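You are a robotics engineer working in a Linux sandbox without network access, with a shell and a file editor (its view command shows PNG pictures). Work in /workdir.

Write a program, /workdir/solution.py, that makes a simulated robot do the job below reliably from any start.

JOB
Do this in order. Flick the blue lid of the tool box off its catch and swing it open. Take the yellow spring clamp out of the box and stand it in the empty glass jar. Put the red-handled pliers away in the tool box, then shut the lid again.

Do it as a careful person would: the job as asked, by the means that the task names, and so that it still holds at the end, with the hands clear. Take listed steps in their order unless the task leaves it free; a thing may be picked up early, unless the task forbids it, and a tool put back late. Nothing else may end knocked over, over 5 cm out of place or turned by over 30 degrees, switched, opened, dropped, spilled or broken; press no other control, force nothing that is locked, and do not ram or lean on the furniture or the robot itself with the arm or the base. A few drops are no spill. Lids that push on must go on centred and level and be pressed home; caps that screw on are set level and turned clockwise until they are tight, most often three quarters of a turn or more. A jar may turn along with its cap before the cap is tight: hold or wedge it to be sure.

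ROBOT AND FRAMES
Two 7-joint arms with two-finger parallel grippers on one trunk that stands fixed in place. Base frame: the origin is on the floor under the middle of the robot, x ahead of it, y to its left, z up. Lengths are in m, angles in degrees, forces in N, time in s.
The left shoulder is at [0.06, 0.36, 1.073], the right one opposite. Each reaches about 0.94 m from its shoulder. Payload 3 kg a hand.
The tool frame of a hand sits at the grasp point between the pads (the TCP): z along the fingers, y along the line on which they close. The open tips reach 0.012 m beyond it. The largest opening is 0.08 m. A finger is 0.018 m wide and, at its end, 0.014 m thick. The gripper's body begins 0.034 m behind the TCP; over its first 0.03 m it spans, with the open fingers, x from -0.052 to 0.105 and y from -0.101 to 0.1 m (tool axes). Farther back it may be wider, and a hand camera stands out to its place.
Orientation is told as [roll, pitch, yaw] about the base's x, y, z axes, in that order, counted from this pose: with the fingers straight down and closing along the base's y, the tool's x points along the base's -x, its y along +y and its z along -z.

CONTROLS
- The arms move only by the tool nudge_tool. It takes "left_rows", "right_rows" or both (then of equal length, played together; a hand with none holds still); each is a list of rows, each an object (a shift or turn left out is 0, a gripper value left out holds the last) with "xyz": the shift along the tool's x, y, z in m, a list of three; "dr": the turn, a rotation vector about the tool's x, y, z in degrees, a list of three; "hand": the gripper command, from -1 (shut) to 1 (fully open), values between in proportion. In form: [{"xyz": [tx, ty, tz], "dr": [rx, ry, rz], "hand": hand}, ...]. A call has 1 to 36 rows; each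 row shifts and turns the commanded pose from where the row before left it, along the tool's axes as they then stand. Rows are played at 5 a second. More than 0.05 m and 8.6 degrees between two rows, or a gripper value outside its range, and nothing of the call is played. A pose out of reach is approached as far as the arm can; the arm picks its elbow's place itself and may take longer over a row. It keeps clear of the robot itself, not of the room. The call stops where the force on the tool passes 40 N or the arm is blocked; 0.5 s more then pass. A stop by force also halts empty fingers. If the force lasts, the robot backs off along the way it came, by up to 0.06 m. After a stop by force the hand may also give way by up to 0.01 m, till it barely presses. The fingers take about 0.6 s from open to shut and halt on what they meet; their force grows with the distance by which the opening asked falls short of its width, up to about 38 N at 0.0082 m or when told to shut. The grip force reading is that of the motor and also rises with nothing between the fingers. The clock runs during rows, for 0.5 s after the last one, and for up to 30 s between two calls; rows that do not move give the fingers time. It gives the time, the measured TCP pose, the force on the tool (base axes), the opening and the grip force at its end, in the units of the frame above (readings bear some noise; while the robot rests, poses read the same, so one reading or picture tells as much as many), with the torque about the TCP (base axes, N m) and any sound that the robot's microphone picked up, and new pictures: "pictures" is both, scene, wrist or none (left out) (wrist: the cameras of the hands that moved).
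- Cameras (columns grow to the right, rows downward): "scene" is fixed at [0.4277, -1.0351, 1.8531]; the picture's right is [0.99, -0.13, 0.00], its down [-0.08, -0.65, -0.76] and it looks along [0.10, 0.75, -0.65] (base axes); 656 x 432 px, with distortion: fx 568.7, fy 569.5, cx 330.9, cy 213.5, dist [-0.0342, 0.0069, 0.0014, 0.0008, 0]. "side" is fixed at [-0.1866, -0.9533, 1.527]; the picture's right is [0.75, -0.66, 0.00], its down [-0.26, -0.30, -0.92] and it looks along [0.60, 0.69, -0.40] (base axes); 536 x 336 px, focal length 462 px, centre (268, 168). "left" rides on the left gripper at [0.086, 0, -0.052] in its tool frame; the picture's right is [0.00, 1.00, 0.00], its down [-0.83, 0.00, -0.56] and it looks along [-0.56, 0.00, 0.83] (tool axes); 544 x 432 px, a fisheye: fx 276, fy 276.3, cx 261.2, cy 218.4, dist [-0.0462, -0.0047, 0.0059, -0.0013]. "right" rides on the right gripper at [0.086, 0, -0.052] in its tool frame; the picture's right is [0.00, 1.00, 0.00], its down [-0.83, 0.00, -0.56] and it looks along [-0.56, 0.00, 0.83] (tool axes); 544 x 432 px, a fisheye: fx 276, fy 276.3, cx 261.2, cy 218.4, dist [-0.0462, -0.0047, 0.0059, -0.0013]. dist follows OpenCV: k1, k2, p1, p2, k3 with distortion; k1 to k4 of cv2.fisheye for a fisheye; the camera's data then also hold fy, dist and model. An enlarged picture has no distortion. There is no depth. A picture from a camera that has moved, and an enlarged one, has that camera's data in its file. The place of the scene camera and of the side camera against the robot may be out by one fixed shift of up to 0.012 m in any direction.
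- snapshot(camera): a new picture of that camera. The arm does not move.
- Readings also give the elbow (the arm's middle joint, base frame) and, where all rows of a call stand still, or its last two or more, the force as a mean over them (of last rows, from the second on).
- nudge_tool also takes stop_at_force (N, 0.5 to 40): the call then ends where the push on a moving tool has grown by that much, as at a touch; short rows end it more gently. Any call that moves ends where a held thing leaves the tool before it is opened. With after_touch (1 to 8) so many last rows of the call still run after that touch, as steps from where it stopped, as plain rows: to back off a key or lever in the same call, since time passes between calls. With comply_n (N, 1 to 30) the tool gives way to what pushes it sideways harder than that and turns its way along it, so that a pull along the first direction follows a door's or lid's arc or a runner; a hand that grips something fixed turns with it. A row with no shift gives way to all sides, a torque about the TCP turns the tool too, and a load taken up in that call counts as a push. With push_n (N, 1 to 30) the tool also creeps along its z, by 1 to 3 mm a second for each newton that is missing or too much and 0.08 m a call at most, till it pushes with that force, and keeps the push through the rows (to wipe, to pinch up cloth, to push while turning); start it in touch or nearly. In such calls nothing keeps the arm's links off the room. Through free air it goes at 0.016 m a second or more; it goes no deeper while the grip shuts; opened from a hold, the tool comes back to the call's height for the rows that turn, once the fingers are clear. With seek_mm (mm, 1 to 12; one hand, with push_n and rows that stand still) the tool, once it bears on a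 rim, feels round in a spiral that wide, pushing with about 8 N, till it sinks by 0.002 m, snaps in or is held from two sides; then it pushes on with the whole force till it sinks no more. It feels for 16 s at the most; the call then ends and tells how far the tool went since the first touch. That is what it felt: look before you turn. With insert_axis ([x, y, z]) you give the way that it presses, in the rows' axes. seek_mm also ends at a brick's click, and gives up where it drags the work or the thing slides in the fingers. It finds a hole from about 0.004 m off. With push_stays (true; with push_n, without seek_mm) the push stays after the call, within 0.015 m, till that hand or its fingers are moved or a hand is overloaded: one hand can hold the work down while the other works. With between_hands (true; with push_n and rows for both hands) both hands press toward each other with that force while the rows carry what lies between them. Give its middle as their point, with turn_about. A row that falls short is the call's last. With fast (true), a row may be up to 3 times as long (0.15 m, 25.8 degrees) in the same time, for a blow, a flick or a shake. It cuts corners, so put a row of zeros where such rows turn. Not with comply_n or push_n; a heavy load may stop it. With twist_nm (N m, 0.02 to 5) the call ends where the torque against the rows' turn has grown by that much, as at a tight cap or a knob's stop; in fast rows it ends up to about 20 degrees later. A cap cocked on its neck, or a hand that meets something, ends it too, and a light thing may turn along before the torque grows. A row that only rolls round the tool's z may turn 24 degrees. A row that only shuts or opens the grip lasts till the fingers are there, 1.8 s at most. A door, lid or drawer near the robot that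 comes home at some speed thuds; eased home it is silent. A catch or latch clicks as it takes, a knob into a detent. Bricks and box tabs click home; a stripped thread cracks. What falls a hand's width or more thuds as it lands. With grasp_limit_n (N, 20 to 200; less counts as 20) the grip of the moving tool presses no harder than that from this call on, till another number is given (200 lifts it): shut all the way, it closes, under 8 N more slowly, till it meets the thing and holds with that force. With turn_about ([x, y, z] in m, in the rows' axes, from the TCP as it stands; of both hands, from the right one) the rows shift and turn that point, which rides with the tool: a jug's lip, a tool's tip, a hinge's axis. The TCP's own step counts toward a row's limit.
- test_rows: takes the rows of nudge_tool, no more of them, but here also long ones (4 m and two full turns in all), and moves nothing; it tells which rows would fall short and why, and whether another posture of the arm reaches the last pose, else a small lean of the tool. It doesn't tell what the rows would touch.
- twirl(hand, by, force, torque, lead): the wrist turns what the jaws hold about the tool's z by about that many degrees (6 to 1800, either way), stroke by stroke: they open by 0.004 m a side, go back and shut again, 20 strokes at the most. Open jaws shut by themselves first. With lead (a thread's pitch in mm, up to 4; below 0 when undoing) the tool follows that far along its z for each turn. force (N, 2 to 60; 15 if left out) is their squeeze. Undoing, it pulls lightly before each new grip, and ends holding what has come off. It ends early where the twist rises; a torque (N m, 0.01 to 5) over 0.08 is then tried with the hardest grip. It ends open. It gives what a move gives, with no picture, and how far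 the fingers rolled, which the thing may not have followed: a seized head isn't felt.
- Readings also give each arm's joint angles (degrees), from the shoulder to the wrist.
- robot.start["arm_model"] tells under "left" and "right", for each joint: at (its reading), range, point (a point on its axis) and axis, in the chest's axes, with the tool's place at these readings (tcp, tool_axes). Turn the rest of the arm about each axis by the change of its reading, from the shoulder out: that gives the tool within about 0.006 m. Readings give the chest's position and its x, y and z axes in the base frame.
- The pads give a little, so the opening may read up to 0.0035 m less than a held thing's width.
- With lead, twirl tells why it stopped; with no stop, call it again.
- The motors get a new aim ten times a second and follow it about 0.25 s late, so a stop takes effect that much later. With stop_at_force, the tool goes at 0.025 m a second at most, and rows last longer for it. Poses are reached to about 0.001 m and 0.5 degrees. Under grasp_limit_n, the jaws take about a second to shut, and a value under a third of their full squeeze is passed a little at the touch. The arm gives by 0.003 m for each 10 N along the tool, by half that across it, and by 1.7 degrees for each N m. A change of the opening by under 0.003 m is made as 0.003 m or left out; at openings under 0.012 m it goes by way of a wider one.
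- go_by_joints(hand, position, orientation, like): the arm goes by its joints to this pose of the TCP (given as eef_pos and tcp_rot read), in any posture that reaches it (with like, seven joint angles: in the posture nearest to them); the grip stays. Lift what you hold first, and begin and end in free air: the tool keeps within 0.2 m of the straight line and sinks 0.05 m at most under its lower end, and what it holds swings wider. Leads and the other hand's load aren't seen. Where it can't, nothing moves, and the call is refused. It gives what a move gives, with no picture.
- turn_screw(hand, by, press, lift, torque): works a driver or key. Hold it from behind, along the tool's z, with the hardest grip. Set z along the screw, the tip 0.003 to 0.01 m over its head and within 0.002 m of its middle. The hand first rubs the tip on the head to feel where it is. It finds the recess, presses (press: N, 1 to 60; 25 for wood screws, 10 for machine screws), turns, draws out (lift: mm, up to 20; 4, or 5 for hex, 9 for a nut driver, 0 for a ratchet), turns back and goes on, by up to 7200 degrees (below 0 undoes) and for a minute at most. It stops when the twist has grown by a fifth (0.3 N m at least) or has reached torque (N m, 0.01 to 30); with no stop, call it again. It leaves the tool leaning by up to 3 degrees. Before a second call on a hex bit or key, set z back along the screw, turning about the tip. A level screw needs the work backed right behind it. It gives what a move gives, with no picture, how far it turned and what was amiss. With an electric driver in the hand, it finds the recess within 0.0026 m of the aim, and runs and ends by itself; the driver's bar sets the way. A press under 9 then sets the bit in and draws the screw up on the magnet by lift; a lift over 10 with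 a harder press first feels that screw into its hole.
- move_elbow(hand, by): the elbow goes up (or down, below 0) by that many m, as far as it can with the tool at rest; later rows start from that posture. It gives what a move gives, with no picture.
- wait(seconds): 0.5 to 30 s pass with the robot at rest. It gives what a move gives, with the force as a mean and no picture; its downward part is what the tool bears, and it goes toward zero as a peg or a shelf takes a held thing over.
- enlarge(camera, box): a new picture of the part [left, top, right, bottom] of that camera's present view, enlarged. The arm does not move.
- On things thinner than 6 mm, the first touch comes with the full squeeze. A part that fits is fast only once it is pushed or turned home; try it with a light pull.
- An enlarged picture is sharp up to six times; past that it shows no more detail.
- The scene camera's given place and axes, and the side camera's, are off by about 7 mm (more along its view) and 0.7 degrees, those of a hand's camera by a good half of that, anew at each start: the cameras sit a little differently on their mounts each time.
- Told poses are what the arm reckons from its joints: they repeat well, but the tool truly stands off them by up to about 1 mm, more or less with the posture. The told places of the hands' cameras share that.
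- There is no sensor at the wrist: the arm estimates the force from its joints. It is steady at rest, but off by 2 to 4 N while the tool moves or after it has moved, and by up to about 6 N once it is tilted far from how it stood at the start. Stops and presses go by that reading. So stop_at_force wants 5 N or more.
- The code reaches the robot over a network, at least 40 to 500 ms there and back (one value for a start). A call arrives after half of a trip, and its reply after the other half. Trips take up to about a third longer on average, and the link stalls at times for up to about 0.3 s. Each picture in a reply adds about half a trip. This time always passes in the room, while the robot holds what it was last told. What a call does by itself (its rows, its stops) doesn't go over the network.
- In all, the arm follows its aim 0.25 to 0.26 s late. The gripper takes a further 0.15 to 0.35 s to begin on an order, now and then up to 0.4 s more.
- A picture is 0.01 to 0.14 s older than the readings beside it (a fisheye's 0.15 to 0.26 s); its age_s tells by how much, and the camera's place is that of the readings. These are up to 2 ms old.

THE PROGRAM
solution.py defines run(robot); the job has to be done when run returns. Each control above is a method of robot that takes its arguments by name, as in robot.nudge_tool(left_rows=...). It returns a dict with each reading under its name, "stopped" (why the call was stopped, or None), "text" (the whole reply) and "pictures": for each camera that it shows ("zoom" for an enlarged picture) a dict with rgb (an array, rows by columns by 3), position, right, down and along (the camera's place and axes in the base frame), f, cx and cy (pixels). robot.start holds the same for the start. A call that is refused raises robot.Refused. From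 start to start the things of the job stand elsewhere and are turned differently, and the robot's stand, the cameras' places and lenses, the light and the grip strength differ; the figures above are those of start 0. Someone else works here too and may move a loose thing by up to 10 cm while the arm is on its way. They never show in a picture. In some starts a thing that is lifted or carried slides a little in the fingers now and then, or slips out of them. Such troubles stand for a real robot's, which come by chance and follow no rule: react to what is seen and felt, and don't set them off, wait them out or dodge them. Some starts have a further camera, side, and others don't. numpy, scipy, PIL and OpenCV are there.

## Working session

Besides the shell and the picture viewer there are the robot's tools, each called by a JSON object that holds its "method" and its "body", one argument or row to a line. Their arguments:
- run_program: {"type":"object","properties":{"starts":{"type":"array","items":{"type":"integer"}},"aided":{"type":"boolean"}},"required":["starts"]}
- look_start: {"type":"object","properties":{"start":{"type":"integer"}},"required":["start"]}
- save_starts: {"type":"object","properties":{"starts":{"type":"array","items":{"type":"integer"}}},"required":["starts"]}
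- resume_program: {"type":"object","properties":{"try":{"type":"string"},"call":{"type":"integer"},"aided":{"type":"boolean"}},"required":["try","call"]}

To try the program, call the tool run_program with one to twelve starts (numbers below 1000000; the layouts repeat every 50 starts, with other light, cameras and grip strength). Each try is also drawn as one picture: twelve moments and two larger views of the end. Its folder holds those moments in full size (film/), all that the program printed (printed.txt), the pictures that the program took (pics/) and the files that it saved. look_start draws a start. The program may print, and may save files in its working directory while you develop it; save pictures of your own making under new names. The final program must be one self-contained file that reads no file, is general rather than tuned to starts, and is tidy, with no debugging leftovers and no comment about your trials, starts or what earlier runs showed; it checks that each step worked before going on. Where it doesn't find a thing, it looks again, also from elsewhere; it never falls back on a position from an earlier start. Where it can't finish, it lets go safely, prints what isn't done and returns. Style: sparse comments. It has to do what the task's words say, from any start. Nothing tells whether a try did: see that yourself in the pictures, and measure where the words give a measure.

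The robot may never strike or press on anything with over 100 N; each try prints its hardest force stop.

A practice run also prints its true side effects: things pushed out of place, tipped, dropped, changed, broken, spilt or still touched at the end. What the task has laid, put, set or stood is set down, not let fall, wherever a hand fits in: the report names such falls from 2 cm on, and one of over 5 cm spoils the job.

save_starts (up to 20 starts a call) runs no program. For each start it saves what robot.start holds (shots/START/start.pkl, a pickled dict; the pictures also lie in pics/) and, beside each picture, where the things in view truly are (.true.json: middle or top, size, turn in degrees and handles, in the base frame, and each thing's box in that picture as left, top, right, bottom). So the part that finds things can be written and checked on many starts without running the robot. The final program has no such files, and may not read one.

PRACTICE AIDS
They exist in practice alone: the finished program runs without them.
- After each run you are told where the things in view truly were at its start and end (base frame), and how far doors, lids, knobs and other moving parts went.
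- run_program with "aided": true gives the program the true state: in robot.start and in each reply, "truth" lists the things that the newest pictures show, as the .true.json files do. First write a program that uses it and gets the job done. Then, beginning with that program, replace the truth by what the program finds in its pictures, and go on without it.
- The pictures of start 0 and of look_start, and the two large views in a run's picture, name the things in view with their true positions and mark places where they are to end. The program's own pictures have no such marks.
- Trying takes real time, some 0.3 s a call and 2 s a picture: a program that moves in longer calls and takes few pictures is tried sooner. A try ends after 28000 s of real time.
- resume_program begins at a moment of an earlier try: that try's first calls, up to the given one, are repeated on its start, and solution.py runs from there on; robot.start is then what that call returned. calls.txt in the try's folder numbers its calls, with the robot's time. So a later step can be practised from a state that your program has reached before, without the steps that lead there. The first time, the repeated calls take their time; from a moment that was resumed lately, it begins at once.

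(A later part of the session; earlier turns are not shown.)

```bash
cd /workdir; cat src/60_job.py; cat runs/055_start5028/printed.txt
```

```text
# ---------------------------------------------------------------- the job

FACING = np.array([[0.0, 0.0, 1.0], [0.0, -1.0, 0.0], [1.0, 0.0, 0.0]])
FLIPPED = np.diag([1.0, -1.0, -1.0])
AJAR, HALF_OPEN = 2.2, 60.0
LID_ROOM = -0.014
AT_LID = {"touch": ("box",), "skip": ("lid",)}
# The hand's pitch with the lid shut and with it open, and how little each pair is liked.
PITCHES = {(shut, wide): abs(shut) / 10 + abs(wide - 47) / 25 for shut in (0, -15, -28) for wide in (16, 31, 47, 63)}
# Lifted by its handles, the clamp sags to about this angle.
CLAMP_SAG = 25.0
# Set down at such a slant, a tool swivels flat between the pads.
SLANTS = (0, -10, 10, -20, 20)
# Places along the counter to look down from; 0 is over the box.
STATIONS = (-0.38, -0.52, -0.26, 0.0, 0.38, 0.26, 0.5)


def hand_pose(thing, seat):
    """The hand's pose that brings a thing, seated so in it, to the pose given."""
    axes = thing[1] @ seat[1].T
    return thing[0] - axes @ seat[0], axes


def tips_below(lean):
    return 0.012 * np.cos(np.radians(lean)) + 0.009 * abs(np.sin(np.radians(lean)))


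def same_place(a, b):
    return np.linalg.norm(a[:2] - b[:2]) < 0.008 and abs(wrap(a[2] - b[2])) < 5


def spots_on(where, xs, ys):
    return place(where, lattice(np.arange(*xs, 0.004), np.arange(*ys, 0.004), [0]))[:, :2]


class Job:
    def __init__(self, robot):
        self.robot = robot
        readings = dict(robot.start)
        self.hands = [Hand(robot, readings, side) for side in HANDS]
        self.planner = Planner(self.hands)
        self.room = self.box = self.home = self.jar = None
        self.lid = 0.0
        self.clamp_taken = self.pliers_laid = False
        self.look_first = {CLAMP: 0.0, PLIERS: 0.38}
        self.pushes_made, self.widths_felt = [], {CLAMP: [], PLIERS: []}

    # -- moving about

    def holder(self):
        return next((hand for hand in self.hands if hand.held), None)

    def reach(self, ways, hand=None, **options):
        """Brings a hand to the start of the best of the ways, with the other arm out of the way."""
        hand = hand or self.holder() or self.planner.best_hand(ways, **options)
        for other in self.hands:
            if other is not hand:
                self.park(other)
        hand.parked = False
        way = self.planner.bring(hand, ways, **options)
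        if "opening" in options:
            hand.set_opening(options["opening"])
        return hand, way

    def park(self, hand):
        if hand.parked:
            return
        side = 1 if hand.side == "left" else -1
        ways = [Way([(spot, rot("z", yaw) @ FINGERS_DOWN)], -8 * np.linalg.norm(spot[:2] - self.box[:2]))
                for spot in lattice([0.34, 0.42, 0.5], side * np.array([0.2, 0.3, 0.4]), [1.2, 1.33])
                for yaw in (-45, 0, 45)]
        self.planner.bring(hand, ways)
        hand.parked = True

    # -- looking

    def note_room(self, where):
        self.room = np.array(where)
        for name, blocks in (("counter", COUNTER), ("furniture", FURNITURE)):
            self.planner.put(name, blocks, pose_at(where, np.zeros(3), np.eye(3)))

    def note_box(self, where, lid):
        self.box, self.lid = np.array(where), lid
        self.planner.put("box", BOX_WALLS, pose_at(where, np.zeros(3), np.eye(3)))
        self.planner.put("lid", LID, pose_at(where, HINGE, rot("y", lid)))

    def note_jar(self, spot, blocks=JAR):
        self.jar = spot
        self.planner.put("jar", blocks, pose_at([*spot, self.room[2]], np.zeros(3), np.eye(3)))

    def counter_spots(self):
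        spots = spots_on(self.room, (-0.19, 0.14), (-0.76, 0.76))
        return spots[(np.abs(local(self.box, at_height(spots, 0))[:, :2]) > [0.108, 0.2]).any(1)]

    def see_box(self, hand, *looks):
        """Takes the box's place from a new picture; each look is a set of edges with a lid angle."""
        view = hand.look()
        for reach, (edges, lid) in itertools.product((0.028, 0.11), looks):
            where, angle, agree = fit_box(view, self.box, lid, edges, reach)
            if agree > 0.42:
                self.note_box(where, angle)
                return view
        raise Trouble("the tool box does not look as it should")

    def see_jar(self, view):
        spots = self.counter_spots()
        spots = spots[self.planner.distances(at_height(spots, 0.85), ("box", "furniture")) > 0.03]
        if self.jar is not None:
            spots = spots[np.linalg.norm(spots - self.jar, axis=1) < 0.16]
        spot, match = find_jar(view, spots, 0.004)
        return spot if match > 0.03 else None

    def see_tool(self, view, tool, floor, yaw=None):
        spots = spots_on(self.box, (-0.095, 0.095), (-0.19, 0.19)) if floor == BOX_FLOOR else self.counter_spots()
        steep = unit(view.position - at_height(spots, floor))[:, 2] > 0.3
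        where, match = find_lying(view, tool, floor, spots[steep], yaw)
        if match < 0.5 or local(self.room, [*where[:2], 0])[0] < COUNTER[0][0]:
            return None, 0.0
        return where, match

    def see_held(self, hand):
        view = hand.look()
        if hand.held is PLIERS and hand.sees_edge_on():
            return view
        seat, match = find_held(view, hand.held, hand.pose(), hand.seat)
        if match > 0.35:
            seat, match = fit_held(view, hand.held, hand.pose(), (seat, hand.seat))
        if match < 0.35:
            name = hand.held.name
            hand.move(shifted(hand.aim, 0.03 * UP))
            self.lay_on_counter(hand)
            raise Trouble(f"the {name} sat askew in the fingers")
        hand.seat = seat
        return view

    def look_into_box(self, hand=None):
        ways = [Way([pose_at(self.box, [-0.005, 0, z], rot("y", -lean) @ FINGERS_DOWN)], lean / 20 + 10 * abs(z - 1.06))
                for z in (1.04, 1.06, 1.09) for lean in (0, 15)]
        hand, _ = self.reach(ways, hand)
        return self.see_box(hand, (FROM_ABOVE, WIDE_OPEN))

    def look_at_counter(self, y):
        """A picture of this station along the counter, or None if no hand gets there."""
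        ways = []
        for x, yaw, lean in itertools.product((-0.12, -0.06), span(90, 45), (0, 20, 40)):
            pointing = pose_at(self.room, [x, y, TABLE_Z], rot("z", yaw) @ rot("y", -lean) @ FINGERS_DOWN)
            ways.append(Way([backed(pointing, 0.3)], abs(yaw) / 60 + lean / 30))
        try:
            return self.reach(ways)[0].look()
        except OutOfReach:
            return None

    def locate_jar(self):
        self.jar = None
        self.planner.put("jar", JAR_UNSEEN, pose_at(self.room, np.zeros(3), np.eye(3)))
        for view in filter(None, map(self.look_at_counter, filter(None, STATIONS))):
            spot = self.see_jar(view)
            if spot is not None:
                return self.note_jar(spot)
        raise Trouble("the jar cannot be found")

    def locate(self, tool, hand=None):
        """Where the tool lies, and on which floor; a doubtful sighting has to wait for a better one."""
        first = self.look_first[tool] if abs(self.look_first[tool]) > 0.2 else 0.0
        where, match, floor = None, 0.0, None
        for y in sorted(STATIONS, key=lambda station: abs(station - first)):
            view = self.look_at_counter(y) if y else self.look_into_box(hand)
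            floors = () if view is None else (TABLE_Z,) if y else (BOX_FLOOR, TABLE_Z)
            sightings = [(*self.see_tool(view, tool, z), z) for z in floors]
            where, match, floor = max([(where, match, floor), *sightings], key=lambda sighting: sighting[1])
            if match > 0.68:
                break
        if where is None:
            raise Trouble(f"the {tool.name} cannot be found")
        self.look_first[tool] = local(self.room, [*where[:2], 0])[1]
        return where, floor

    def views_around(self):
        """Sets of pictures: from both hands, then with the hands turned aside, and last from the scene camera."""
        for turn in (0, 35, -70, 35):
            for hand in self.hands if turn else ():
                hand.move((hand.aim[0], rot("z", turn) @ hand.aim[1]))
            yield [hand.look() for hand in self.hands]
        yield [View(self.robot.snapshot(camera="scene")["pictures"]["scene"])]

    def survey(self):
        where = next((where for where, match in map(find_shut_box, self.views_around()) if match > 0.3), None)
        if where is None:
            raise Trouble("the tool box is not in sight")
        self.note_room(where)
        self.note_box(where, 0.0)
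        spot = self.see_jar(self.hands[0].look())
        if spot is None:
            self.locate_jar()
        else:
            self.note_jar(spot)

    # -- the lid

    def facing(self, x, z, pitch=0.0):
        return pose_at(self.box, [x, 0, z], rot("y", pitch) @ FACING)

    def front_pose(self):
        return self.facing(-0.19, 0.965)

    def flick_poses(self):
        return [self.facing(-0.135, 0.885), self.facing(-0.114, 0.885), self.facing(-0.112, 0.975)]

    def tab_pose(self, angle, pitches, off=0.0, where=None):
        """The pose that pinches the tab by its ends with the lid at this angle, or stands so far off it."""
        axes = rot("y", pitches[0] + (pitches[1] - pitches[0]) * angle / WIDE_OPEN) @ FACING
        point = on_lid(TAB - [off, 0, 0], angle) - axes @ [-0.0055, 0, 0.008]
        return pose_at(self.box if where is None else where, point, axes)

    def over_lid_pose(self, pitches):
        return shifted(self.tab_pose(WIDE_OPEN, pitches, 0.025), rot("z", self.box[2]) @ [-0.055, 0, 0])

    def swing_poses(self, start, end, pitches, low_place, high_place):
        """The tab's arc; the box is slid from one place to the other while the lid is low."""
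        slide = high_place - low_place
        return [self.tab_pose(angle, pitches, where=low_place + slide * np.clip((angle - 3) / 9, 0, 1))
                for angle in np.linspace(start, end, 36)]

    def roomy_place(self):
        """Where the box has to stand for its lid to open without meeting what is behind it."""
        pull = min(0.0, LID_ROOM - local(self.room, [*self.box[:2], 0])[0])
        return np.append(place(self.box, [pull, 0, 0])[:2], self.box[2])

    def home_place(self):
        return self.box + np.append(np.clip(self.home[:2] - self.box[:2], -0.03, 0.03), 0)

    def opening_poses(self, pitches):
        return self.swing_poses(AJAR, WIDE_OPEN - 1, pitches, self.box, self.roomy_place())

    def closing_poses(self, pitches):
        return self.swing_poses(self.lid, 3, pitches, self.home_place(), self.box)

    def see_front(self, hand):
        self.see_box(hand, (FROM_FRONT, 1.0), (FROM_ABOVE, WIDE_OPEN))

    def latched(self, hand):
        return self.lid < hand.shut_lid_angle + AJAR / 2

    def face_box(self, to_open=False):
        """Looks at the catch from in front; if to open it, from a posture that will do for flick and swing."""
        for _ in range(3):
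            before, flick = self.box, [self.front_pose(), *self.flick_poses()]
            if to_open:
                ways = [Way(flick + self.opening_poses(pitches), cost) for pitches, cost in PITCHES.items()]
                ways.append(Way(flick, 8.0))
            else:
                ways = [Way(flick[:1])] + [Way([self.facing(-0.165, 0.955, pitch)], 1.0) for pitch in (0, -15, -28)]
            hand, _ = self.reach(ways, opening=0.0, **AT_LID)
            self.see_front(hand)
            if np.linalg.norm(self.box[:2] - before[:2]) < 0.03:
                break
        return hand

    def flick(self, hand, stroke):
        before, under, above = self.flick_poses()
        hand.move(before, step=0.02)
        hand.move(under, step=0.005)
        with hand.leaving_by(self.facing(-0.146, 0.93), self.front_pose()):
            rise = under[1].T @ (above[0] - under[0])
            count = round(np.linalg.norm(rise) / stroke)
            hand.aim = above
            hand.play([{"xyz": (rise / count).tolist()}] * count, fast=True)
            hand.follow([self.facing(-0.1145, 0.958), self.facing(-0.116, 0.93)], step=0.005, stop_at_force=15)
        self.see_front(hand)

    @contextmanager
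    def pinching_tab(self, hand, angle, pitches):
        hand.move(self.tab_pose(angle, pitches, 0.025))
        try:
            hand.feel(self.tab_pose(angle, pitches), 10)
            if not 0.066 < hand.grip(0.0) < 0.074:
                raise Trouble("the fingers missed the lid's tab")
            yield
        finally:
            hand.grip(FULL_OPENING)
            hand.follow([shifted(hand.aim, 0.025 * unit(hand.aim[0] - place(self.box, HINGE)))], step=0.01)

    def raise_lid(self):
        ways = [Way([self.tab_pose(AJAR, pitches, 0.045), *self.opening_poses(pitches), self.over_lid_pose(pitches)],
                    cost, pitches) for pitches, cost in PITCHES.items()]
        hand, way = self.reach(ways, opening=FULL_OPENING, **AT_LID)
        self.see_box(hand, (FROM_FRONT, AJAR))
        with self.pinching_tab(hand, AJAR, way.note):
            hand.check(hand.follow(self.opening_poses(way.note), step=0.02))
            self.note_box(self.roomy_place(), WIDE_OPEN)
        hand.move(self.over_lid_pose(way.note))
        self.see_box(hand, (OVER_OPEN_LID, WIDE_OPEN))

    def open_lid(self):
        self.note_box(self.box, 0.0)
        hand = self.face_box(to_open=True)
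        if self.home is None:
            self.home = self.box
            self.lid = hand.shut_lid_angle = np.clip(self.lid, -0.6, 0.6)
            if np.linalg.norm(self.box[:2] - self.room[:2]) < 0.03:
                self.note_room(self.box)
        for stroke in (0.045, 0.09, 0.09):
            if self.latched(hand):
                self.flick(hand, stroke)
        if self.latched(hand):
            raise Trouble("the lid stays on its catch")
        if self.lid < HALF_OPEN:
            self.raise_lid()

    def lower_lid(self):
        ways = [Way([self.over_lid_pose(pitches), *self.closing_poses(pitches)], cost, pitches)
                for pitches, cost in PITCHES.items()]
        hand, way = self.reach(ways, opening=FULL_OPENING, **AT_LID)
        self.see_box(hand, (OVER_OPEN_LID, WIDE_OPEN))
        with self.pinching_tab(hand, self.lid, way.note):
            hand.check(hand.follow(self.closing_poses(way.note), step=0.02))
            self.note_box(self.home_place(), AJAR)
            for angle in (1.5, 0.5, -0.5, -1.3, -2.1):
                if hand.heard("click") or hand.follow([self.tab_pose(angle, way.note)], step=0.002):
                    break
            hand.follow([self.tab_pose(0.5, way.note)], step=0.002)

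    def press_lid(self):
        ways = [Way([self.facing(-0.07, z, pitch) for z in (1.06, 0.99)], (90 - pitch) / 30)
                for pitch in (45, 60, 75, 90)]
        hand, way = self.reach(ways, opening=0.0, touch=("lid",))
        with hand.leaving_by(way.poses[0]):
            hand.follow(way.poses[1:], step=0.003, stop_at_force=35)

    def shut_lid(self):
        try:
            if self.lid > HALF_OPEN:
                self.lower_lid()
< truncated lines 334-380 >
...- heading))
            if askew > 65 or np.linalg.norm(shift) < 0.008:
                continue
            shift = unit(shift) * min(np.linalg.norm(shift) + 0.01, 0.11)
            cost += detour + askew / 30 + 2 * self.pushes_made.count(push)
            for yaw, lean in itertools.product(range(0, 360, 18), span(48, 12)):
                axes = rot("z", self.room[2] + yaw) @ rot("y", lean) @ FINGERS_DOWN
                start = place(where, [x, y, floor + tips_below(lean) + 0.002]), axes
                end = shifted(start, shift)
                ways.append(Way([backed(start, 0.16), backed(start, 0.12), shifted(start, 0.035 * UP), start, end,
                                 shifted(end, 0.035 * UP), backed(end, 0.14)], cost + abs(lean) / 10, push))
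        if not ways:
            raise Trouble(f"there is no better place to push the {tool.name} to")
        return ways

    def hover(self, tool, where, floor, ways_to, hand, opening):
        """Comes down over the tool in two stages, following it if it has been moved."""
        for _ in range(5):
            chosen, way = self.reach(ways_to(where), hand, opening=opening)
            planned, (where, _) = where, self.see_tool(chosen.look(), tool, floor)
            if where is None:
                raise Trouble(f"the {tool.name} went out of sight")
            if same_place(planned, where):
                chosen.move(carried(way.poses[1], planned, where))
                close, match = self.see_tool(chosen.look(), tool, floor, where[2])
                if close is not None and same_place(where, close):
                    way.poses = [carried(pose, planned, close if match > 0.7 else where) for pose in way.poses]
                    return chosen, way
                chosen.move(way.poses[0])
        raise Trouble(f"the {tool.name} would not stay put")

    def closes_well(self, hand, tool):
        """Shuts the fingers on the tool. A wide grip means that it lies askew, unless a new grasp feels the same."""
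        width, earlier = hand.grip(*tool.closing), self.widths_felt[tool]
        least, good, most = tool.widths
        settled = len(earlier) >= 3 or any(abs(width - other) < 0.0003 for other in earlier)
        earlier.append(width)
        return least < width < (most if settled else good) and hand.grips_something()

    def needs_new_grip(self, hand):
        return hand.holds_by_the_tips() and len(self.widths_felt[hand.held]) <= 3

    def take(self, tool, where, floor, hand):
        hand, way = self.hover(tool, where, floor, lambda seen: self.grasp_ways(tool, seen, floor), hand, FULL_OPENING)
        top, low, landing, grasp = way.poses
        with hand.leaving_by(low, top):
            hand.move(shifted(landing, 0.028 * UP), step=0.015)
            if hand.feel(landing, 12) > 0.005:
                raise Trouble(f"the fingers landed on the {tool.name}")
            if tool is CLAMP:
                hand.follow([grasp], step=0.003)
            if not self.closes_well(hand, tool):
                hand.release(FULL_OPENING)
                raise Trouble(f"the fingers closed badly on the {tool.name}")
            hand.held, hand.seat = tool, way.note
        self.see_held(hand)
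        if self.needs_new_grip(hand):
            self.lay_down(hand, Way([top, low, grasp]))
            raise Trouble(f"the {tool.name} slid toward the fingertips")
        return hand

    def push_aside(self, tool, where, floor):
        hand, way = self.hover(tool, where, floor, lambda seen: self.push_ways(tool, seen, floor), None, 0.0)
        self.pushes_made.append(way.note)
        above, start, end, *out = way.poses[2:]
        hand.move(above, step=0.015)
        on_top = hand.feel(start, 6) > 0.004
        force = {"push_n": 6, "insert_axis": (-UP @ start[1]).tolist()} if on_top else {"stop_at_force": 15}
        hand.follow([shifted(hand.aim, end[0] - start[0])], step=0.005, **force)
        hand.aim = hand.pose()
        hand.move(*(shifted(pose, (hand.aim[0] - end[0]) * [1, 1, 0]) for pose in out), step=0.015)

    def pick_up(self, tool, hand=None):
        """Finds the tool and takes it, first making room round it if need be; None for pliers that are put away."""
        for _ in range(4):
            where, floor = self.locate(tool, hand)
            put_away = tool is PLIERS and floor == BOX_FLOOR
            if put_away and self.pliers_laid:
                return None
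            try:
                return self.take(tool, where, floor, hand)
            except OutOfReach:
                if put_away:
                    return None
                self.push_aside(tool, where, floor)
        raise Trouble(f"no hand fits round the {tool.name}")

    def lay_down(self, hand, way):
        top, *by, down = way.poses
        with hand.leaving_by(*by, top):
            left = hand.feel(shifted(down, -0.003 * UP), 9, by)
            hand.check(None)
            if left > 0.02:
                raise Trouble(f"the {hand.held.name} met something on the way down")
            hand.release(hand.opening() + 0.016)

    def lay_on_counter(self, hand):
        ways = []
        for (spot, cost), yaw, slant in itertools.product(self.free_spots(hand.held), range(0, 360, 30), SLANTS):
            lying = np.append(spot, TABLE_Z + hand.held.thickness / 2), rot("z", self.room[2] + yaw) @ rot("y", slant)
            down = hand_pose(lying, hand.seat)
            ways.append(Way([shifted(down, 0.14 * UP), down], cost + abs(slant) / 3))
        way = self.reach(ways, hand)[1]
        self.look_first[hand.held] = local(self.room, way.poses[1][0])[1]
        self.lay_down(hand, way)

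    # -- the clamp

    def over_jar(self, seat, heading, tip_z):
        axes = rot("z", heading) @ STANDING
        return hand_pose((np.array([*self.jar, tip_z]) - axes @ CLAMP_TIP, axes), seat)

    def jar_ways(self, seat):
        ways = []
        for heading, side in itertools.product(self.room[2] + span(120, 15), (-1, 1)):
            watch = pose_at([*self.jar, heading], [0.0, 0.125 * side, 1.1], rot("y", -25) @ FINGERS_DOWN)
            down = [self.over_jar(seat, heading, z) for z in (JAR_RIM + 0.02, JAR_FLOOR + 0.008)]
            ways.append(Way([watch, *down, shifted(down[1], rot("z", heading) @ [-0.05, 0, 0])], 0, heading))
        return ways

    def clamp_stands(self):
        ways = [Way([pose_at([*self.jar, heading], [-0.07, 0, 1.03], rot("y", -55) @ FINGERS_DOWN)])
                for heading in self.room[2] + span(60, 15)]
        return standing_match(self.reach(ways)[0].look(), self.jar) > 0.2

    def take_clamp(self):
        hand = self.planner.best_hand(self.jar_ways((np.zeros(3), rot("y", -CLAMP_SAG) @ FLIPPED)), skip=("jar",))
        self.pick_up(CLAMP, hand)
        self.clamp_taken = True
        hand.check(hand.follow([shifted(hand.aim, (1.08 - hand.aim[0][2]) * UP)], step=0.02))
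        hand.aim = hand.pose()
        return hand

    def dip(self, hand, heading):
        """Lowers the pads into the mouth; False if the clamp or the jar is not where it should be."""
        def at(height):
            return self.over_jar(hand.seat, heading, JAR_RIM + height)

        hand.move(at(0.025), step=0.02, turn=5)
        if jar_has_moved(self.see_held(hand), self.jar):
            return False
        hand.move(at(0.01))
        left = hand.feel(at(-0.008), 8)
        hand.check(None)
        return left < 0.004 and not jar_has_moved(self.see_held(hand), self.jar) and apart(hand.aim, at(-0.008)) < 0.012

    def aim_at_jar(self, hand):
        """Brings the clamp's pads into the jar's mouth; gives the hand's heading."""
        for _ in range(6):
            heading = self.reach(self.jar_ways(hand.seat), hand, skip=("jar",))[1].note
            before, spot = self.jar, self.see_jar(self.see_held(hand))
            if spot is None:
                self.locate_jar()
                continue
            self.note_jar(spot)
            if np.linalg.norm(spot - before) < 0.02:
                if self.dip(hand, heading):
                    return heading
                hand.move(shifted(hand.aim, 0.05 * UP))
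        raise Trouble("the clamp cannot be lined up with the jar")

    def stand_clamp(self, hand, heading):
        above, mouth, through, deep = (self.over_jar(hand.seat, heading, z)
                                       for z in (JAR_RIM + 0.02, JAR_RIM - 0.012, 0.86, JAR_FLOOR + 0.011))
        left = hand.feel(through, 8, by=[mouth])
        hand.check(None)
        if left > 0.008:
            hand.move(above, step=0.01)
            raise Trouble("the clamp does not go into the jar")
        # Its handles are wider than the mouth: squeezed, and then taken higher, they let it down till it bears.
        hand.grip(0.0)
        hand.feel(deep, 8)
        hand.release(FULL_OPENING)
        with hand.leaving_by(shifted(deep, rot("z", heading) @ [-0.055, 0, 0.014])):
            for _ in range(3):
                hand.follow([shifted(deep, 0.018 * UP)], step=0.006)
                hand.grip(0.0)
                left = hand.feel(shifted(deep, -0.001 * UP), 7)
                hand.release(FULL_OPENING)
                if left > 0.0025:
                    break
        self.note_jar(self.jar, JAR + CLAMP_IN_JAR)
        with hand.leaving_by(shifted(hand.aim, 0.12 * UP)):
            if standing_match(hand.look(), self.jar) < 0.2:
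                raise Trouble("the clamp does not stand in the jar")

    def move_clamp(self):
        if self.jar is None:
            self.locate_jar()
        hand = self.holder()
        if hand is None and self.clamp_taken and self.clamp_stands():
            return self.note_jar(self.jar, JAR + CLAMP_IN_JAR)
        hand = hand or self.take_clamp()
        self.stand_clamp(hand, self.aim_at_jar(hand))

    # -- the pliers

    def stowing_ways(self, seat):
        """The hand fits the box only when turned well across it."""
        ways = []
        turns = [turn + half for turn in (-50, -42, -34, 34, 42, 50) for half in (0, 180)]
        for turn, x, slant in itertools.product(turns, span(0.028, 0.004), SLANTS):
            lying = pose_at(self.box, [x, 0, BOX_FLOOR + PLIERS.thickness / 2], rot("z", turn) @ rot("y", slant))
            down = hand_pose(lying, seat)
            ways.append(Way([shifted(down, 0.19 * UP), down], abs(slant) / 3))
        return ways

    def stowing_hand(self):
        """The hand that has to take the pliers, if only one reaches into the box."""
        options = self.planner.rank(self.stowing_ways((np.zeros(3), FLIPPED)), self.hands, skip=("other arm",))
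        able = {hand for _, hand, _ in options}
        return able.pop() if len(able) == 1 else None

    def aim_at_box(self, hand):
        """Brings the pliers over their place in the box; None if they have to be taken another way first."""
        if hand.sees_edge_on():
            return None
        self.look_into_box(hand)
        for _ in range(3):
            try:
                way = self.reach(self.stowing_ways(hand.seat), hand, margin=0.005)[1]
            except OutOfReach:
                break
            before = hand.seat
            self.see_held(hand)
            if hand.sees_edge_on() or self.needs_new_grip(hand):
                break
            if apart(before, hand.seat) < 0.016:
                return way
        return None

    def stow_pliers(self):
        for _ in range(3):
            hand = self.holder() or self.pick_up(PLIERS, self.stowing_hand())
            if hand is None:
                return
            way = self.aim_at_box(hand)
            if way is None:
                self.lay_on_counter(hand)
                continue
            self.lay_down(hand, way)
            self.pliers_laid = True
            if self.see_tool(hand.look(), PLIERS, BOX_FLOOR)[0] is not None:
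                return
        raise Trouble("the pliers cannot be brought into the box")

    # -- ending

    def let_go(self):
        hand = self.holder()
        with suppress(Trouble):
            if hand:
                self.lay_on_counter(hand)
        with suppress(Trouble):
            if hand and hand.held:
                hand.feel(shifted(hand.aim, (TABLE_Z + 0.012 - hand.aim[0][2]) * UP), 8)
                hand.release(FULL_OPENING)
                hand.follow([backed(hand.aim, 0.12)], step=0.015, stop_at_force=15)

    def stand_clear(self):
        for hand in self.hands if self.box is not None else ():
            with suppress(Trouble):
                self.park(hand)


def attempt(name, step):
    for _ in range(10):
        try:
            step()
            return True
        except Trouble as trouble:
            print(f"Trying to {name}: {trouble}.")
    return False


def run(robot):
    job = Job(robot)
    steps = [("find the tool box and the jar", job.survey), ("open the lid", job.open_lid),
             ("stand the clamp in the jar", job.move_clamp), ("put the pliers in the box", job.stow_pliers),
             ("shut the lid", job.shut_lid)]
    while steps and attempt(*steps[0]):
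        steps.pop(0)
    job.let_go()
    job.stand_clear()
    print("Not done: " + ", ".join(name for name, _ in steps) + "." if steps else "Done.")
Trying to put the pliers in the box: the fingers closed badly on the pliers.
Trying to put the pliers in the box: the left arm stopped in row 3 (left hand): the arm was blocked (forearm on something outside); the commanded pose is now the measured one.
Trying to put the pliers in the box: the left arm stopped in row 20 (left hand): the arm was blocked (forearm on something outside); the commanded pose is now the measured one.
Trying to put the pliers in the box: the left arm stopped in row 20 (left hand): the arm was blocked (forearm on something outside); the commanded pose is now the measured one.
Trying to put the pliers in the box: the left arm stopped in row 20 (left hand): the force on the tool passed its limit at 40 N (the readings are from after the stop); the commanded pose is now the measured one.
Trying to put the pliers in the box: the left arm stopped in row 20 (left hand): the arm was blocked (forearm on something outside); the commanded pose is now the measured one.
Trying to put the pliers in the box: the left arm stopped in row 20 (left hand): the force on the tool passed its limit at 40 N (the readings are from after the stop); the commanded pose is now the measured one.
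Trying to put the pliers in the box: the left arm stopped in row 20 (left hand): the arm was blocked; the commanded pose is now the measured one.
Trying to put the pliers in the box: the left arm stopped in row 20 (left hand): the force on the tool passed its limit at 40 N (the readings are from after the stop); the commanded pose is now the measured one.
Trying to put the pliers in the box: the left arm stopped in row 20 (left hand): the arm was blocked (forearm on something outside); the commanded pose is now the measured one.
Not done: put the pliers in the box, shut the lid.
```

View /workdir/runs/055_start5028/film.png

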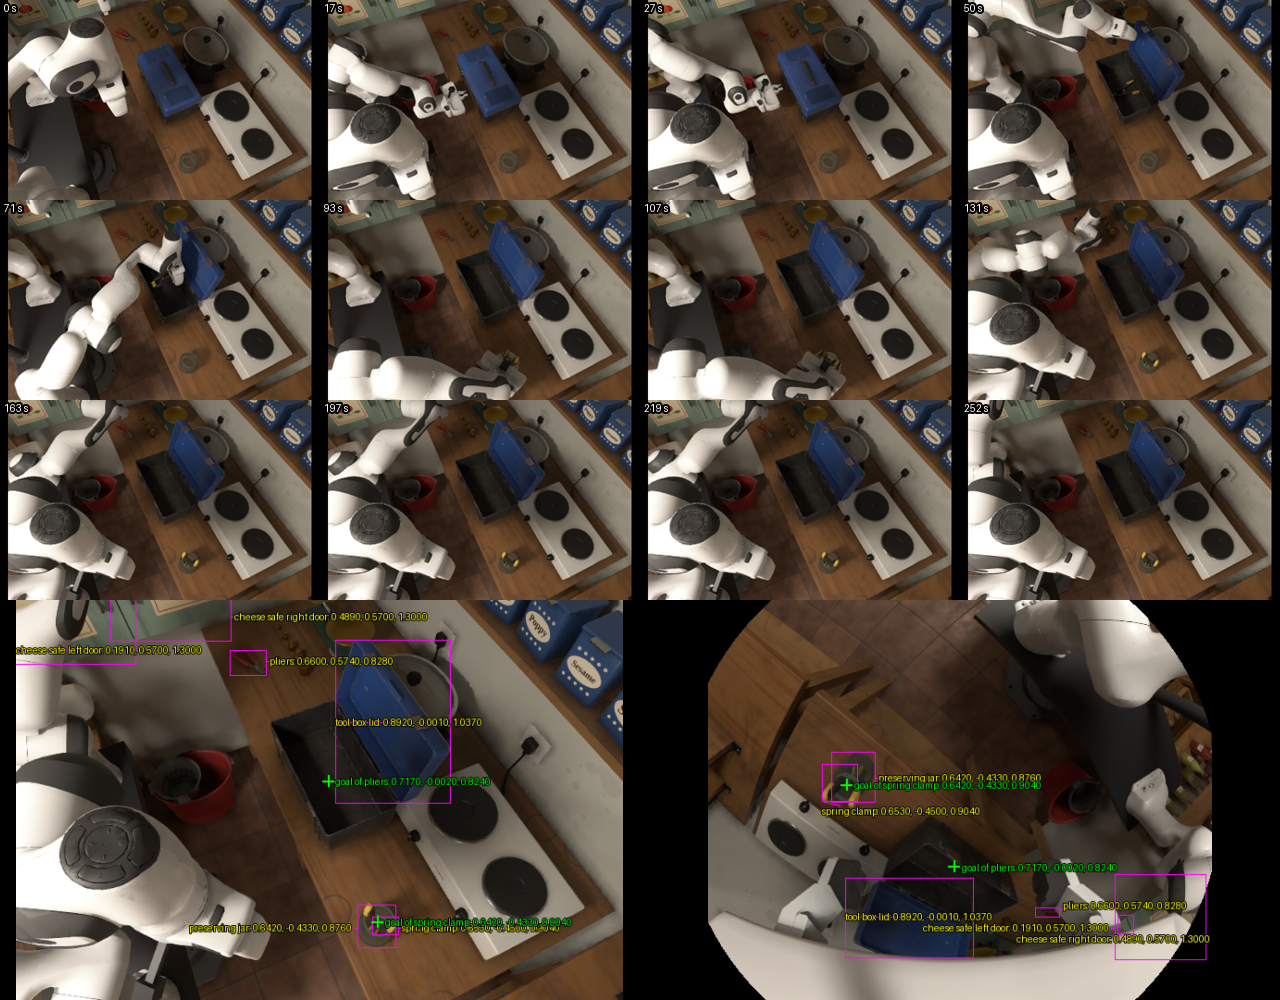

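```bash
cd /workdir; cat dev/build.sh; cat dev/hooks.py; cat dev/tr.sh; dev/build.sh; wc -l solution.py
```

```text
#!/bin/bash
cd /workdir
cat src/[0-8]*.py > solution.py
if [ "$1" != final ]; then cat dev/hooks.py >> solution.py; [ -n "$1" ] && cat "$1" >> solution.py; fi
python -c "import ast;ast.parse(open('solution.py').read())" && wc -l solution.py


# ================= DEV HOOKS
import pickle, time, traceback
np.set_printoptions(precision=4, suppress=True, linewidth=220)
_log = []
_out = print
_tracefile = open("trace.txt", "w")
def print(*a):
    if str(a[0]).startswith(("Trying", "Not done", "Done")): _out(f"[{_state.get('calls')}]", *a)
    _out(" ".join(map(str, a)).replace("np.float64", "").replace("np.float32", "").replace("array", ""), file=_tracefile, flush=True)
_state = {"n": 0, "last": None, "robot": None}
_NAMES = ("tool box", "tool box lid", "preserving jar", "pliers", "spring clamp")
def _truth(r):
    return {t["name"]: t for t in r.get("truth") or [] if t["name"] in _NAMES and "centre" in t}
_seen = {}
def _brief(T):
    out = []
    for k, v in T.items():
        line = f"{k.split()[-1]}: {v['centre']} " + " ".join(f"{a[:4]}={v[a]}" for a in ("yaw", "tilt", "now", "foot_top_z") if a in v)
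        if _seen.get(k) != line: out.append(line)
        _seen[k] = line
    return "; ".join(out)
class _Spy:
    def __init__(s, robot):
        s._r = robot; s.start = robot.start; s.Refused = robot.Refused; s.calls = 0
    def __getattr__(s, name):
        f = getattr(s._r, name)
        def g(**k):
            r = f(**k); s.calls += 1; _state['calls'] = s.calls
            h = k.get("hand") or k.get("camera") or ("left" if "left_rows" in k else "right")
            _state["last"] = r
            if name in ("snapshot", "enlarge"):
                print(f"[{s.calls}] look {h}", _brief(_truth(r)))
            else:
                extra = [l for l in r["text"].split("\n") if not l.startswith(("left", "right", "chest", "clock"))]
                print(f"[{s.calls}] {name[:5]} {h} t={r['clock']}", r[h + "_eef_pos"], r[h + "_tcp_rot"], "F", r[h + "_ft_force"], "op", r[h + "_opening"], r[h + "_finger_force"], "q", [round(x) for x in r[h + "_joint angles"]], *extra)
            return r
        return g
def _wrap_finder(name):
    f = globals()[name]
    def g(view, *a):
        out = f(view, *a)
        if not isinstance(view, list) and hasattr(view, "tag"):
            _log.append((name, view.tag, [x.name if isinstance(x, Tool) else x for x in a], out))
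        print("   >", name, getattr(view, "tag", ""), [x.name for x in a if isinstance(x, Tool)], out if name not in ("find_held", "fit_held") else (out[0][0], Rotation.from_matrix(out[0][1] @ FLIPPED).as_euler("YZX", degrees=True), out[1]))
        if name == "fit_held":
            n = out[0][1][:, 2] * np.sign(out[0][1][2, 2]); print("   bite", round(1000 * (np.abs(n) @ [0.009, -0.024 if a[0] is PLIERS else -0.034, 0.012] - out[0][0] @ n + a[0].thickness / 2), 1))
        return out
    globals()[name] = g
for _n in ("find_shut_box", "fit_box", "find_jar", "find_lying", "find_held", "fit_held", "jar_has_moved", "standing_match"):
    _wrap_finder(_n)
_look = Hand.look
def _look2(self):
    v = _look(self); _state["n"] += 1; v.tag = _state["n"]
    r = _state["last"]; p = dict(r["pictures"][self.side]); p["rgb"] = cv2.imencode(".png", p["rgb"])[1]
    _log.append(("view", v.tag, dict(picture=p, mount=self.mount, pose=self.pose(), opening=self.opening(), truth=_truth(r), side=self.side)))
    return v
Hand.look = _look2
def _trace(cls, name):
    f = getattr(cls, name)
    def g(self, *a, **k):
        t = time.process_time()
        if cls is Job: print("==", name)
        out = f(self, *a, **k)
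        if name == "travel": print("   travel", a[0].side, a[2].round(), out)
        return out
    setattr(cls, name, g)
_trace(Planner, "travel")
for _n in dir(Job):
    if _n in ("open_lid", "flick", "raise_lid", "lower_lid", "press_lid", "shut_lid", "take_clamp", "move_clamp", "aim_at_jar", "stand_clamp", "clamp_stands", "stow_pliers", "aim_at_box", "push_aside", "hover", "locate", "locate_jar", "lay_on_counter", "lay_down", "survey", "let_go"):
        _trace(Job, _n)
_run = run
def run(robot):
    try:
        _run(_Spy(robot))
    except Exception:
        _out(traceback.format_exc().strip().split("\n")[-1]); print(traceback.format_exc())
    finally:
        pickle.dump(_log, open("log.pkl", "wb"))
#!/bin/bash
# tr.sh run from to
grep -v '^  File\|^    [a-z_~^]\|^Traceback' /workdir/runs/$1/trace.txt | awk -v a="${2:-0}" -v b="${3:-9999}" '{ if (match($0,/^\[[0-9]+\]/)) n=substr($0,2,RLENGTH-2)+0; if (n>=a && n<=b) print }' | sed -e 's/; the commanded pose is now the measured one//; s/  */ /g; s/ (the readings are from after the stop)//' | cut -c1-${W:-260}
1716 solution.py
1716 solution.py
```

```bash
cd /workdir; sed -n 330,385p src/60_job.py; cat src/30_arm.py
```

```text
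    def shut_lid(self):
        try:
            if self.lid > HALF_OPEN:
                self.lower_lid()
            else:
                self.press_lid()
        finally:
            self.note_box(self.box, AJAR)
            hand = self.face_box()
        if not self.latched(hand):
            raise Trouble("the lid has not latched")

    # -- taking and leaving things

    def grasp_ways(self, tool, where, floor):
        sides, skews = ((0,), (0,)) if tool is CLAMP else ((0, 180), (0, -10, 10))
        slants = [*itertools.product(skews, span(20, 5)), *itertools.product((0,), (-44, -36, -28, 28, 36, 44))]
        ways = []
        for side, (skew, lean), more in itertools.product(sides, slants, (0, 15)):
            flat = rot("z", where[2] + skew)
            axes, raised = (flat @ rot("y", angle) @ rot("z", side) @ FLIPPED
                            for angle in (lean, lean + np.copysign(more, lean)))
            grasp = np.array([*where[:2], floor + max(tips_below(lean), tool.thickness / 2 + 0.004) + 0.0005]), axes
            hanging = rot("z", where[2]) @ rot("y", CLAMP_SAG if tool is CLAMP else 0)
            seat = axes.T @ UP * (floor + tool.thickness / 2 - grasp[0][2]), axes.T @ hanging
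            # The clamp's handles flare: the fingers come down where it is narrower and slide back.
            landing = shifted(grasp, flat[:, 0] * (0.007 if tool is CLAMP else 0.0))
            low_camera = max(0.035 - (axes @ CAMERA_PLACE)[2], 0.0)
            cost = (abs(lean) + 2 * abs(skew) + more / 3) / 6 + (side != sides[-1]) + 200 * low_camera
            ways.append(Way([backed((grasp[0], raised), 0.14), shifted(grasp, 0.05 * UP), landing, grasp], cost, seat))
        return ways

    def free_spots(self, tool):
        """Places on the counter with room round them, each with how little it is liked."""
        for x, y in itertools.product((-0.11, -0.05), (-0.6, -0.46, -0.32, 0.35, 0.42)):
            spot = place(self.room, [x, y, TABLE_Z])
            room = self.planner.distances(spot, ("jar",))
            if room > 0.085:
                yield spot[:2], 20 * (tool is CLAMP and y > 0) + 4 * (y < 0) + 4 * (room < 0.12) + (x < -0.1)

    def push_ways(self, tool, where, floor):
        """Ways to slide a tool toward free room with the shut fingers."""
        middle = place(where, [0.03 if tool is CLAMP else 0, 0, 0])[:2]
        spots = [self.box[:2]] if floor == BOX_FLOOR else [spot for spot, _ in self.free_spots(tool)]
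        straight = min(at_height(spots - middle, 0), key=np.linalg.norm)
        along = rot("z", self.room[2])[:, 1]
        routes = [(straight, 0), ((straight @ along) * along, 1), (straight / 3, 4)]
        ways = []
        for push, (shift, detour) in itertools.product(tool.pushes, routes):
            x, y, heading, cost = push
            askew = 0 if heading is None else abs(wrap(np.degrees(np.arctan2(shift[1], shift[0])) - where[2] - heading))
            if askew > 65 or np.linalg.norm(shift) < 0.008:
                continue
            shift = unit(shift) * min(np.linalg.norm(shift) + 0.01, 0.11)
            cost += detour + askew / 30 + 2 * self.pushes_made.count(push)
            for yaw, lean in itertools.product(range(0, 360, 18), span(48, 12)):
# ---------------------------------------------------------------- arms

class Arm:
    """Kinematics of one arm, for many postures at a time, and balls that cover it."""

    def __init__(self, start, hand):
        model = start["arm_model"][hand]
        chest, origin = np.array(start["chest axes"], float).T, np.array(start["chest position"], float)
        self.zero = np.array(model["at"], float)
        self.low, self.high = np.array(model["range"], float).T
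        self.points = np.array(model["point"]) @ chest.T + origin
        self.axes = unit(np.array(model["axis"]) @ chest.T)
        self.tcp = chest @ model["tcp"] + origin
        self.tool = chest @ np.array(model["tool_axes"]).T
        self.cross = np.cross(np.eye(3), self.axes[:, None])
        self.cover()

    def cover(self):
        shoulder, elbow, wrist = self.points[[1, 3, 5]]
        upper = self.axes[2] * np.sign(self.axes[2] @ (elbow - shoulder))
        fore = self.axes[4] * np.sign(self.axes[4] @ (wrist - elbow))
        finger = self.tool[:, 2]
        hub = self.tcp + finger * ((wrist - self.tcp) @ finger)
        bulge = unit(np.cross(hub - wrist, finger))
        balls = [(3, shoulder + 0.25 * upper, 0.068)]
        balls += [(4, elbow + d * self.axes[3], 0.064) for d in (-0.055, 0, 0.055)]
        balls += [(5, wrist - d * fore + b * bulge, r) for d, b, r in (
            (0.29, 0, 0.064), (0.22, 0.005, 0.06), (0.16, 0.05, 0.05), (0.11, 0.085, 0.036),
            (0.06, 0.09, 0.038), (0, 0.08, 0.054), (0, 0.03, 0.055))]
        balls += [(6, wrist, 0.055)] + [(6, hub + d * finger, 0.052) for d in (-0.045, 0.01, 0.065)]
        self.link = np.array([b[0] for b in balls])
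        self.centres = np.array([b[1] for b in balls])
        self.radii = np.array([b[2] for b in balls])

    def links(self, q):
        angle = np.radians(np.atleast_2d(q) - self.zero)[..., None, None]
        own = np.eye(3) + np.sin(angle) * self.cross + (1 - np.cos(angle)) * (self.cross @ self.cross)
        shift = self.points - np.einsum("nkij,kj->nki", own, self.points)
        turns, shifts = [np.tile(np.eye(3), (len(own), 1, 1))], [np.zeros((len(own), 3))]
        for k in range(7):
            shifts.append(shifts[-1] + np.einsum("nij,nj->ni", turns[-1], shift[:, k]))
            turns.append(turns[-1] @ own[:, k])
        return np.stack(turns, 1), np.stack(shifts, 1)

    def forward(self, q):
        """TCP places, tool axes and Jacobians (turns weighted as 0.25 m a radian)."""
        turns, shifts = self.links(q)
        tcp = turns[:, 7] @ self.tcp + shifts[:, 7]
        points = np.einsum("nkij,kj->nki", turns[:, :7], self.points) + shifts[:, :7]
        axes = np.einsum("nkij,kj->nki", turns[:, :7], self.axes)
        jacobian = np.concatenate([np.cross(axes, tcp[:, None] - points), 0.25 * axes], -1)
        return tcp, turns[:, 7] @ self.tool, jacobian.transpose(0, 2, 1)

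    def balls(self, q):
        turns, shifts = self.links(q)
        return (turns[:, self.link] @ self.centres[..., None])[..., 0] + shifts[:, self.link]

    def solve(self, position, axes, q, rounds):
        """Postures near q that reach the poses, and which of them got there."""
        q = np.atleast_2d(q).astype(float)
        for left in range(rounds, -1, -1):
            tcp, tool, jacobian = self.forward(q)
            turn = Rotation.from_matrix(axes @ tool.transpose(0, 2, 1)).as_rotvec()
            error = np.concatenate([position - tcp, 0.25 * turn], -1)
            size = np.linalg.norm(error, axis=1)
            if not left or size.max() < 1e-4:
                return q, size < 5e-4
            square = jacobian @ jacobian.transpose(0, 2, 1) + 1e-4 * np.eye(6)
            step = np.degrees(np.einsum("nik,ni->nk", jacobian, np.linalg.solve(square, error[..., None])[..., 0]))
            step *= np.minimum(1, 20 / np.maximum(np.abs(step).max(1, keepdims=True), 1e-9))
            q = np.clip(q + step, self.low, self.high)

    def track(self, positions, axes, q):
        """Follows rows of poses (one row for each posture); gives the postures and which rows were kept to."""
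        postures, kept = [], np.ones(len(q), bool)
        for k in range(positions.shape[1]):
            moved, there = self.solve(positions[:, k], axes[:, k], q, 5)
            kept &= there & (np.abs(moved - q).max(1) < 35)
            q = moved
            postures.append(q)
        return np.stack(postures, 1), kept

    def strain(self, q):
        """Grows near the joints' limits and near singular postures."""
        margin = np.minimum(q - self.low, self.high - q)
        weakest = np.linalg.svd(self.forward(q)[2], compute_uv=False)[:, -1]
        return (np.clip(1 - margin / 18, 0, 1) ** 2).sum(1) * 4 + np.clip(1 - weakest / 0.06, 0, 1) ** 2 * 4
```

{"method": "run_program", "body": {
  "starts": [5028],
  "aided": true
}}

```text
start 5028: the program ran to its end; ended at 227 s after 126 calls; force stops 0; side effects: none; picture: runs/056_start5028/film.png
truly, at the start (base frame, m): tool box lid middle [0.729, 0.0, 0.987], turned to -0.0 degrees (shut 0.0, open 105.0); preserving jar middle [0.642, -0.432, 0.876], turned -63.0 degrees; pliers middle [0.643, 0.529, 0.828], turned -61.0 degrees; cheese safe right door middle [0.489, 0.57, 1.3], turned to 0.0 degrees (shut 0.0, open 95.0)
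truly, at the end (base frame, m): tool box lid middle [0.73, -0.001, 0.987], turned to -0.0 degrees (shut 0.0, open 105.0); spring clamp middle [0.652, -0.452, 0.904], turned -62.0 degrees; preserving jar middle [0.642, -0.434, 0.876], turned -64.0 degrees; pliers middle [0.732, -0.01, 0.832], turned 42.0 degrees; cheese safe left door middle [0.191, 0.57, 1.3], turned to 0.0 degrees (shut 0.0, open 95.0); cheese safe right door middle [0.489, 0.57, 1.3], turned to 0.0 degrees (shut 0.0, open 95.0)
truly, parts that move: tool box lid turns from 0 (shut) to 105 (open) degrees: -0 at the start, -0 to 105 on the way, -0 at the end; cheese safe right door turns from 0 (shut) to 95 (open) degrees: 0 at the start, 0 to 0 on the way, 0 at the end; slow cooker heat dial turns from 210 (shut) to 0 (open) degrees: 210 at the start, 210 to 210 on the way, 210 at the end; jam table spoon drawer slides from 0 (shut) to 352 (open) mm: 0 at the start, 0 to 0 on the way, 0 at the end; left hot plate heat dial turns from 210 (shut) to 0 (open) degrees: 210 at the start, 210 to 210 on the way, 210 at the end; jam table lid drawer slides from 0 (shut) to 352 (open) mm: 0 at the start, 0 to 0 on the way, 0 at the end; vanilla tin lid turns from 0 (shut) to 105 (open) degrees: -0 at the start, -0 to -0 on the way, -0 at the end; poppy tin lid turns from 0 (shut) to 105 (open) degrees: -0 at the start, -0 to -0 on the way, -0 at the end
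[81] Trying to put the pliers in the box: the fingers closed badly on the pliers.
[126] Done.
```

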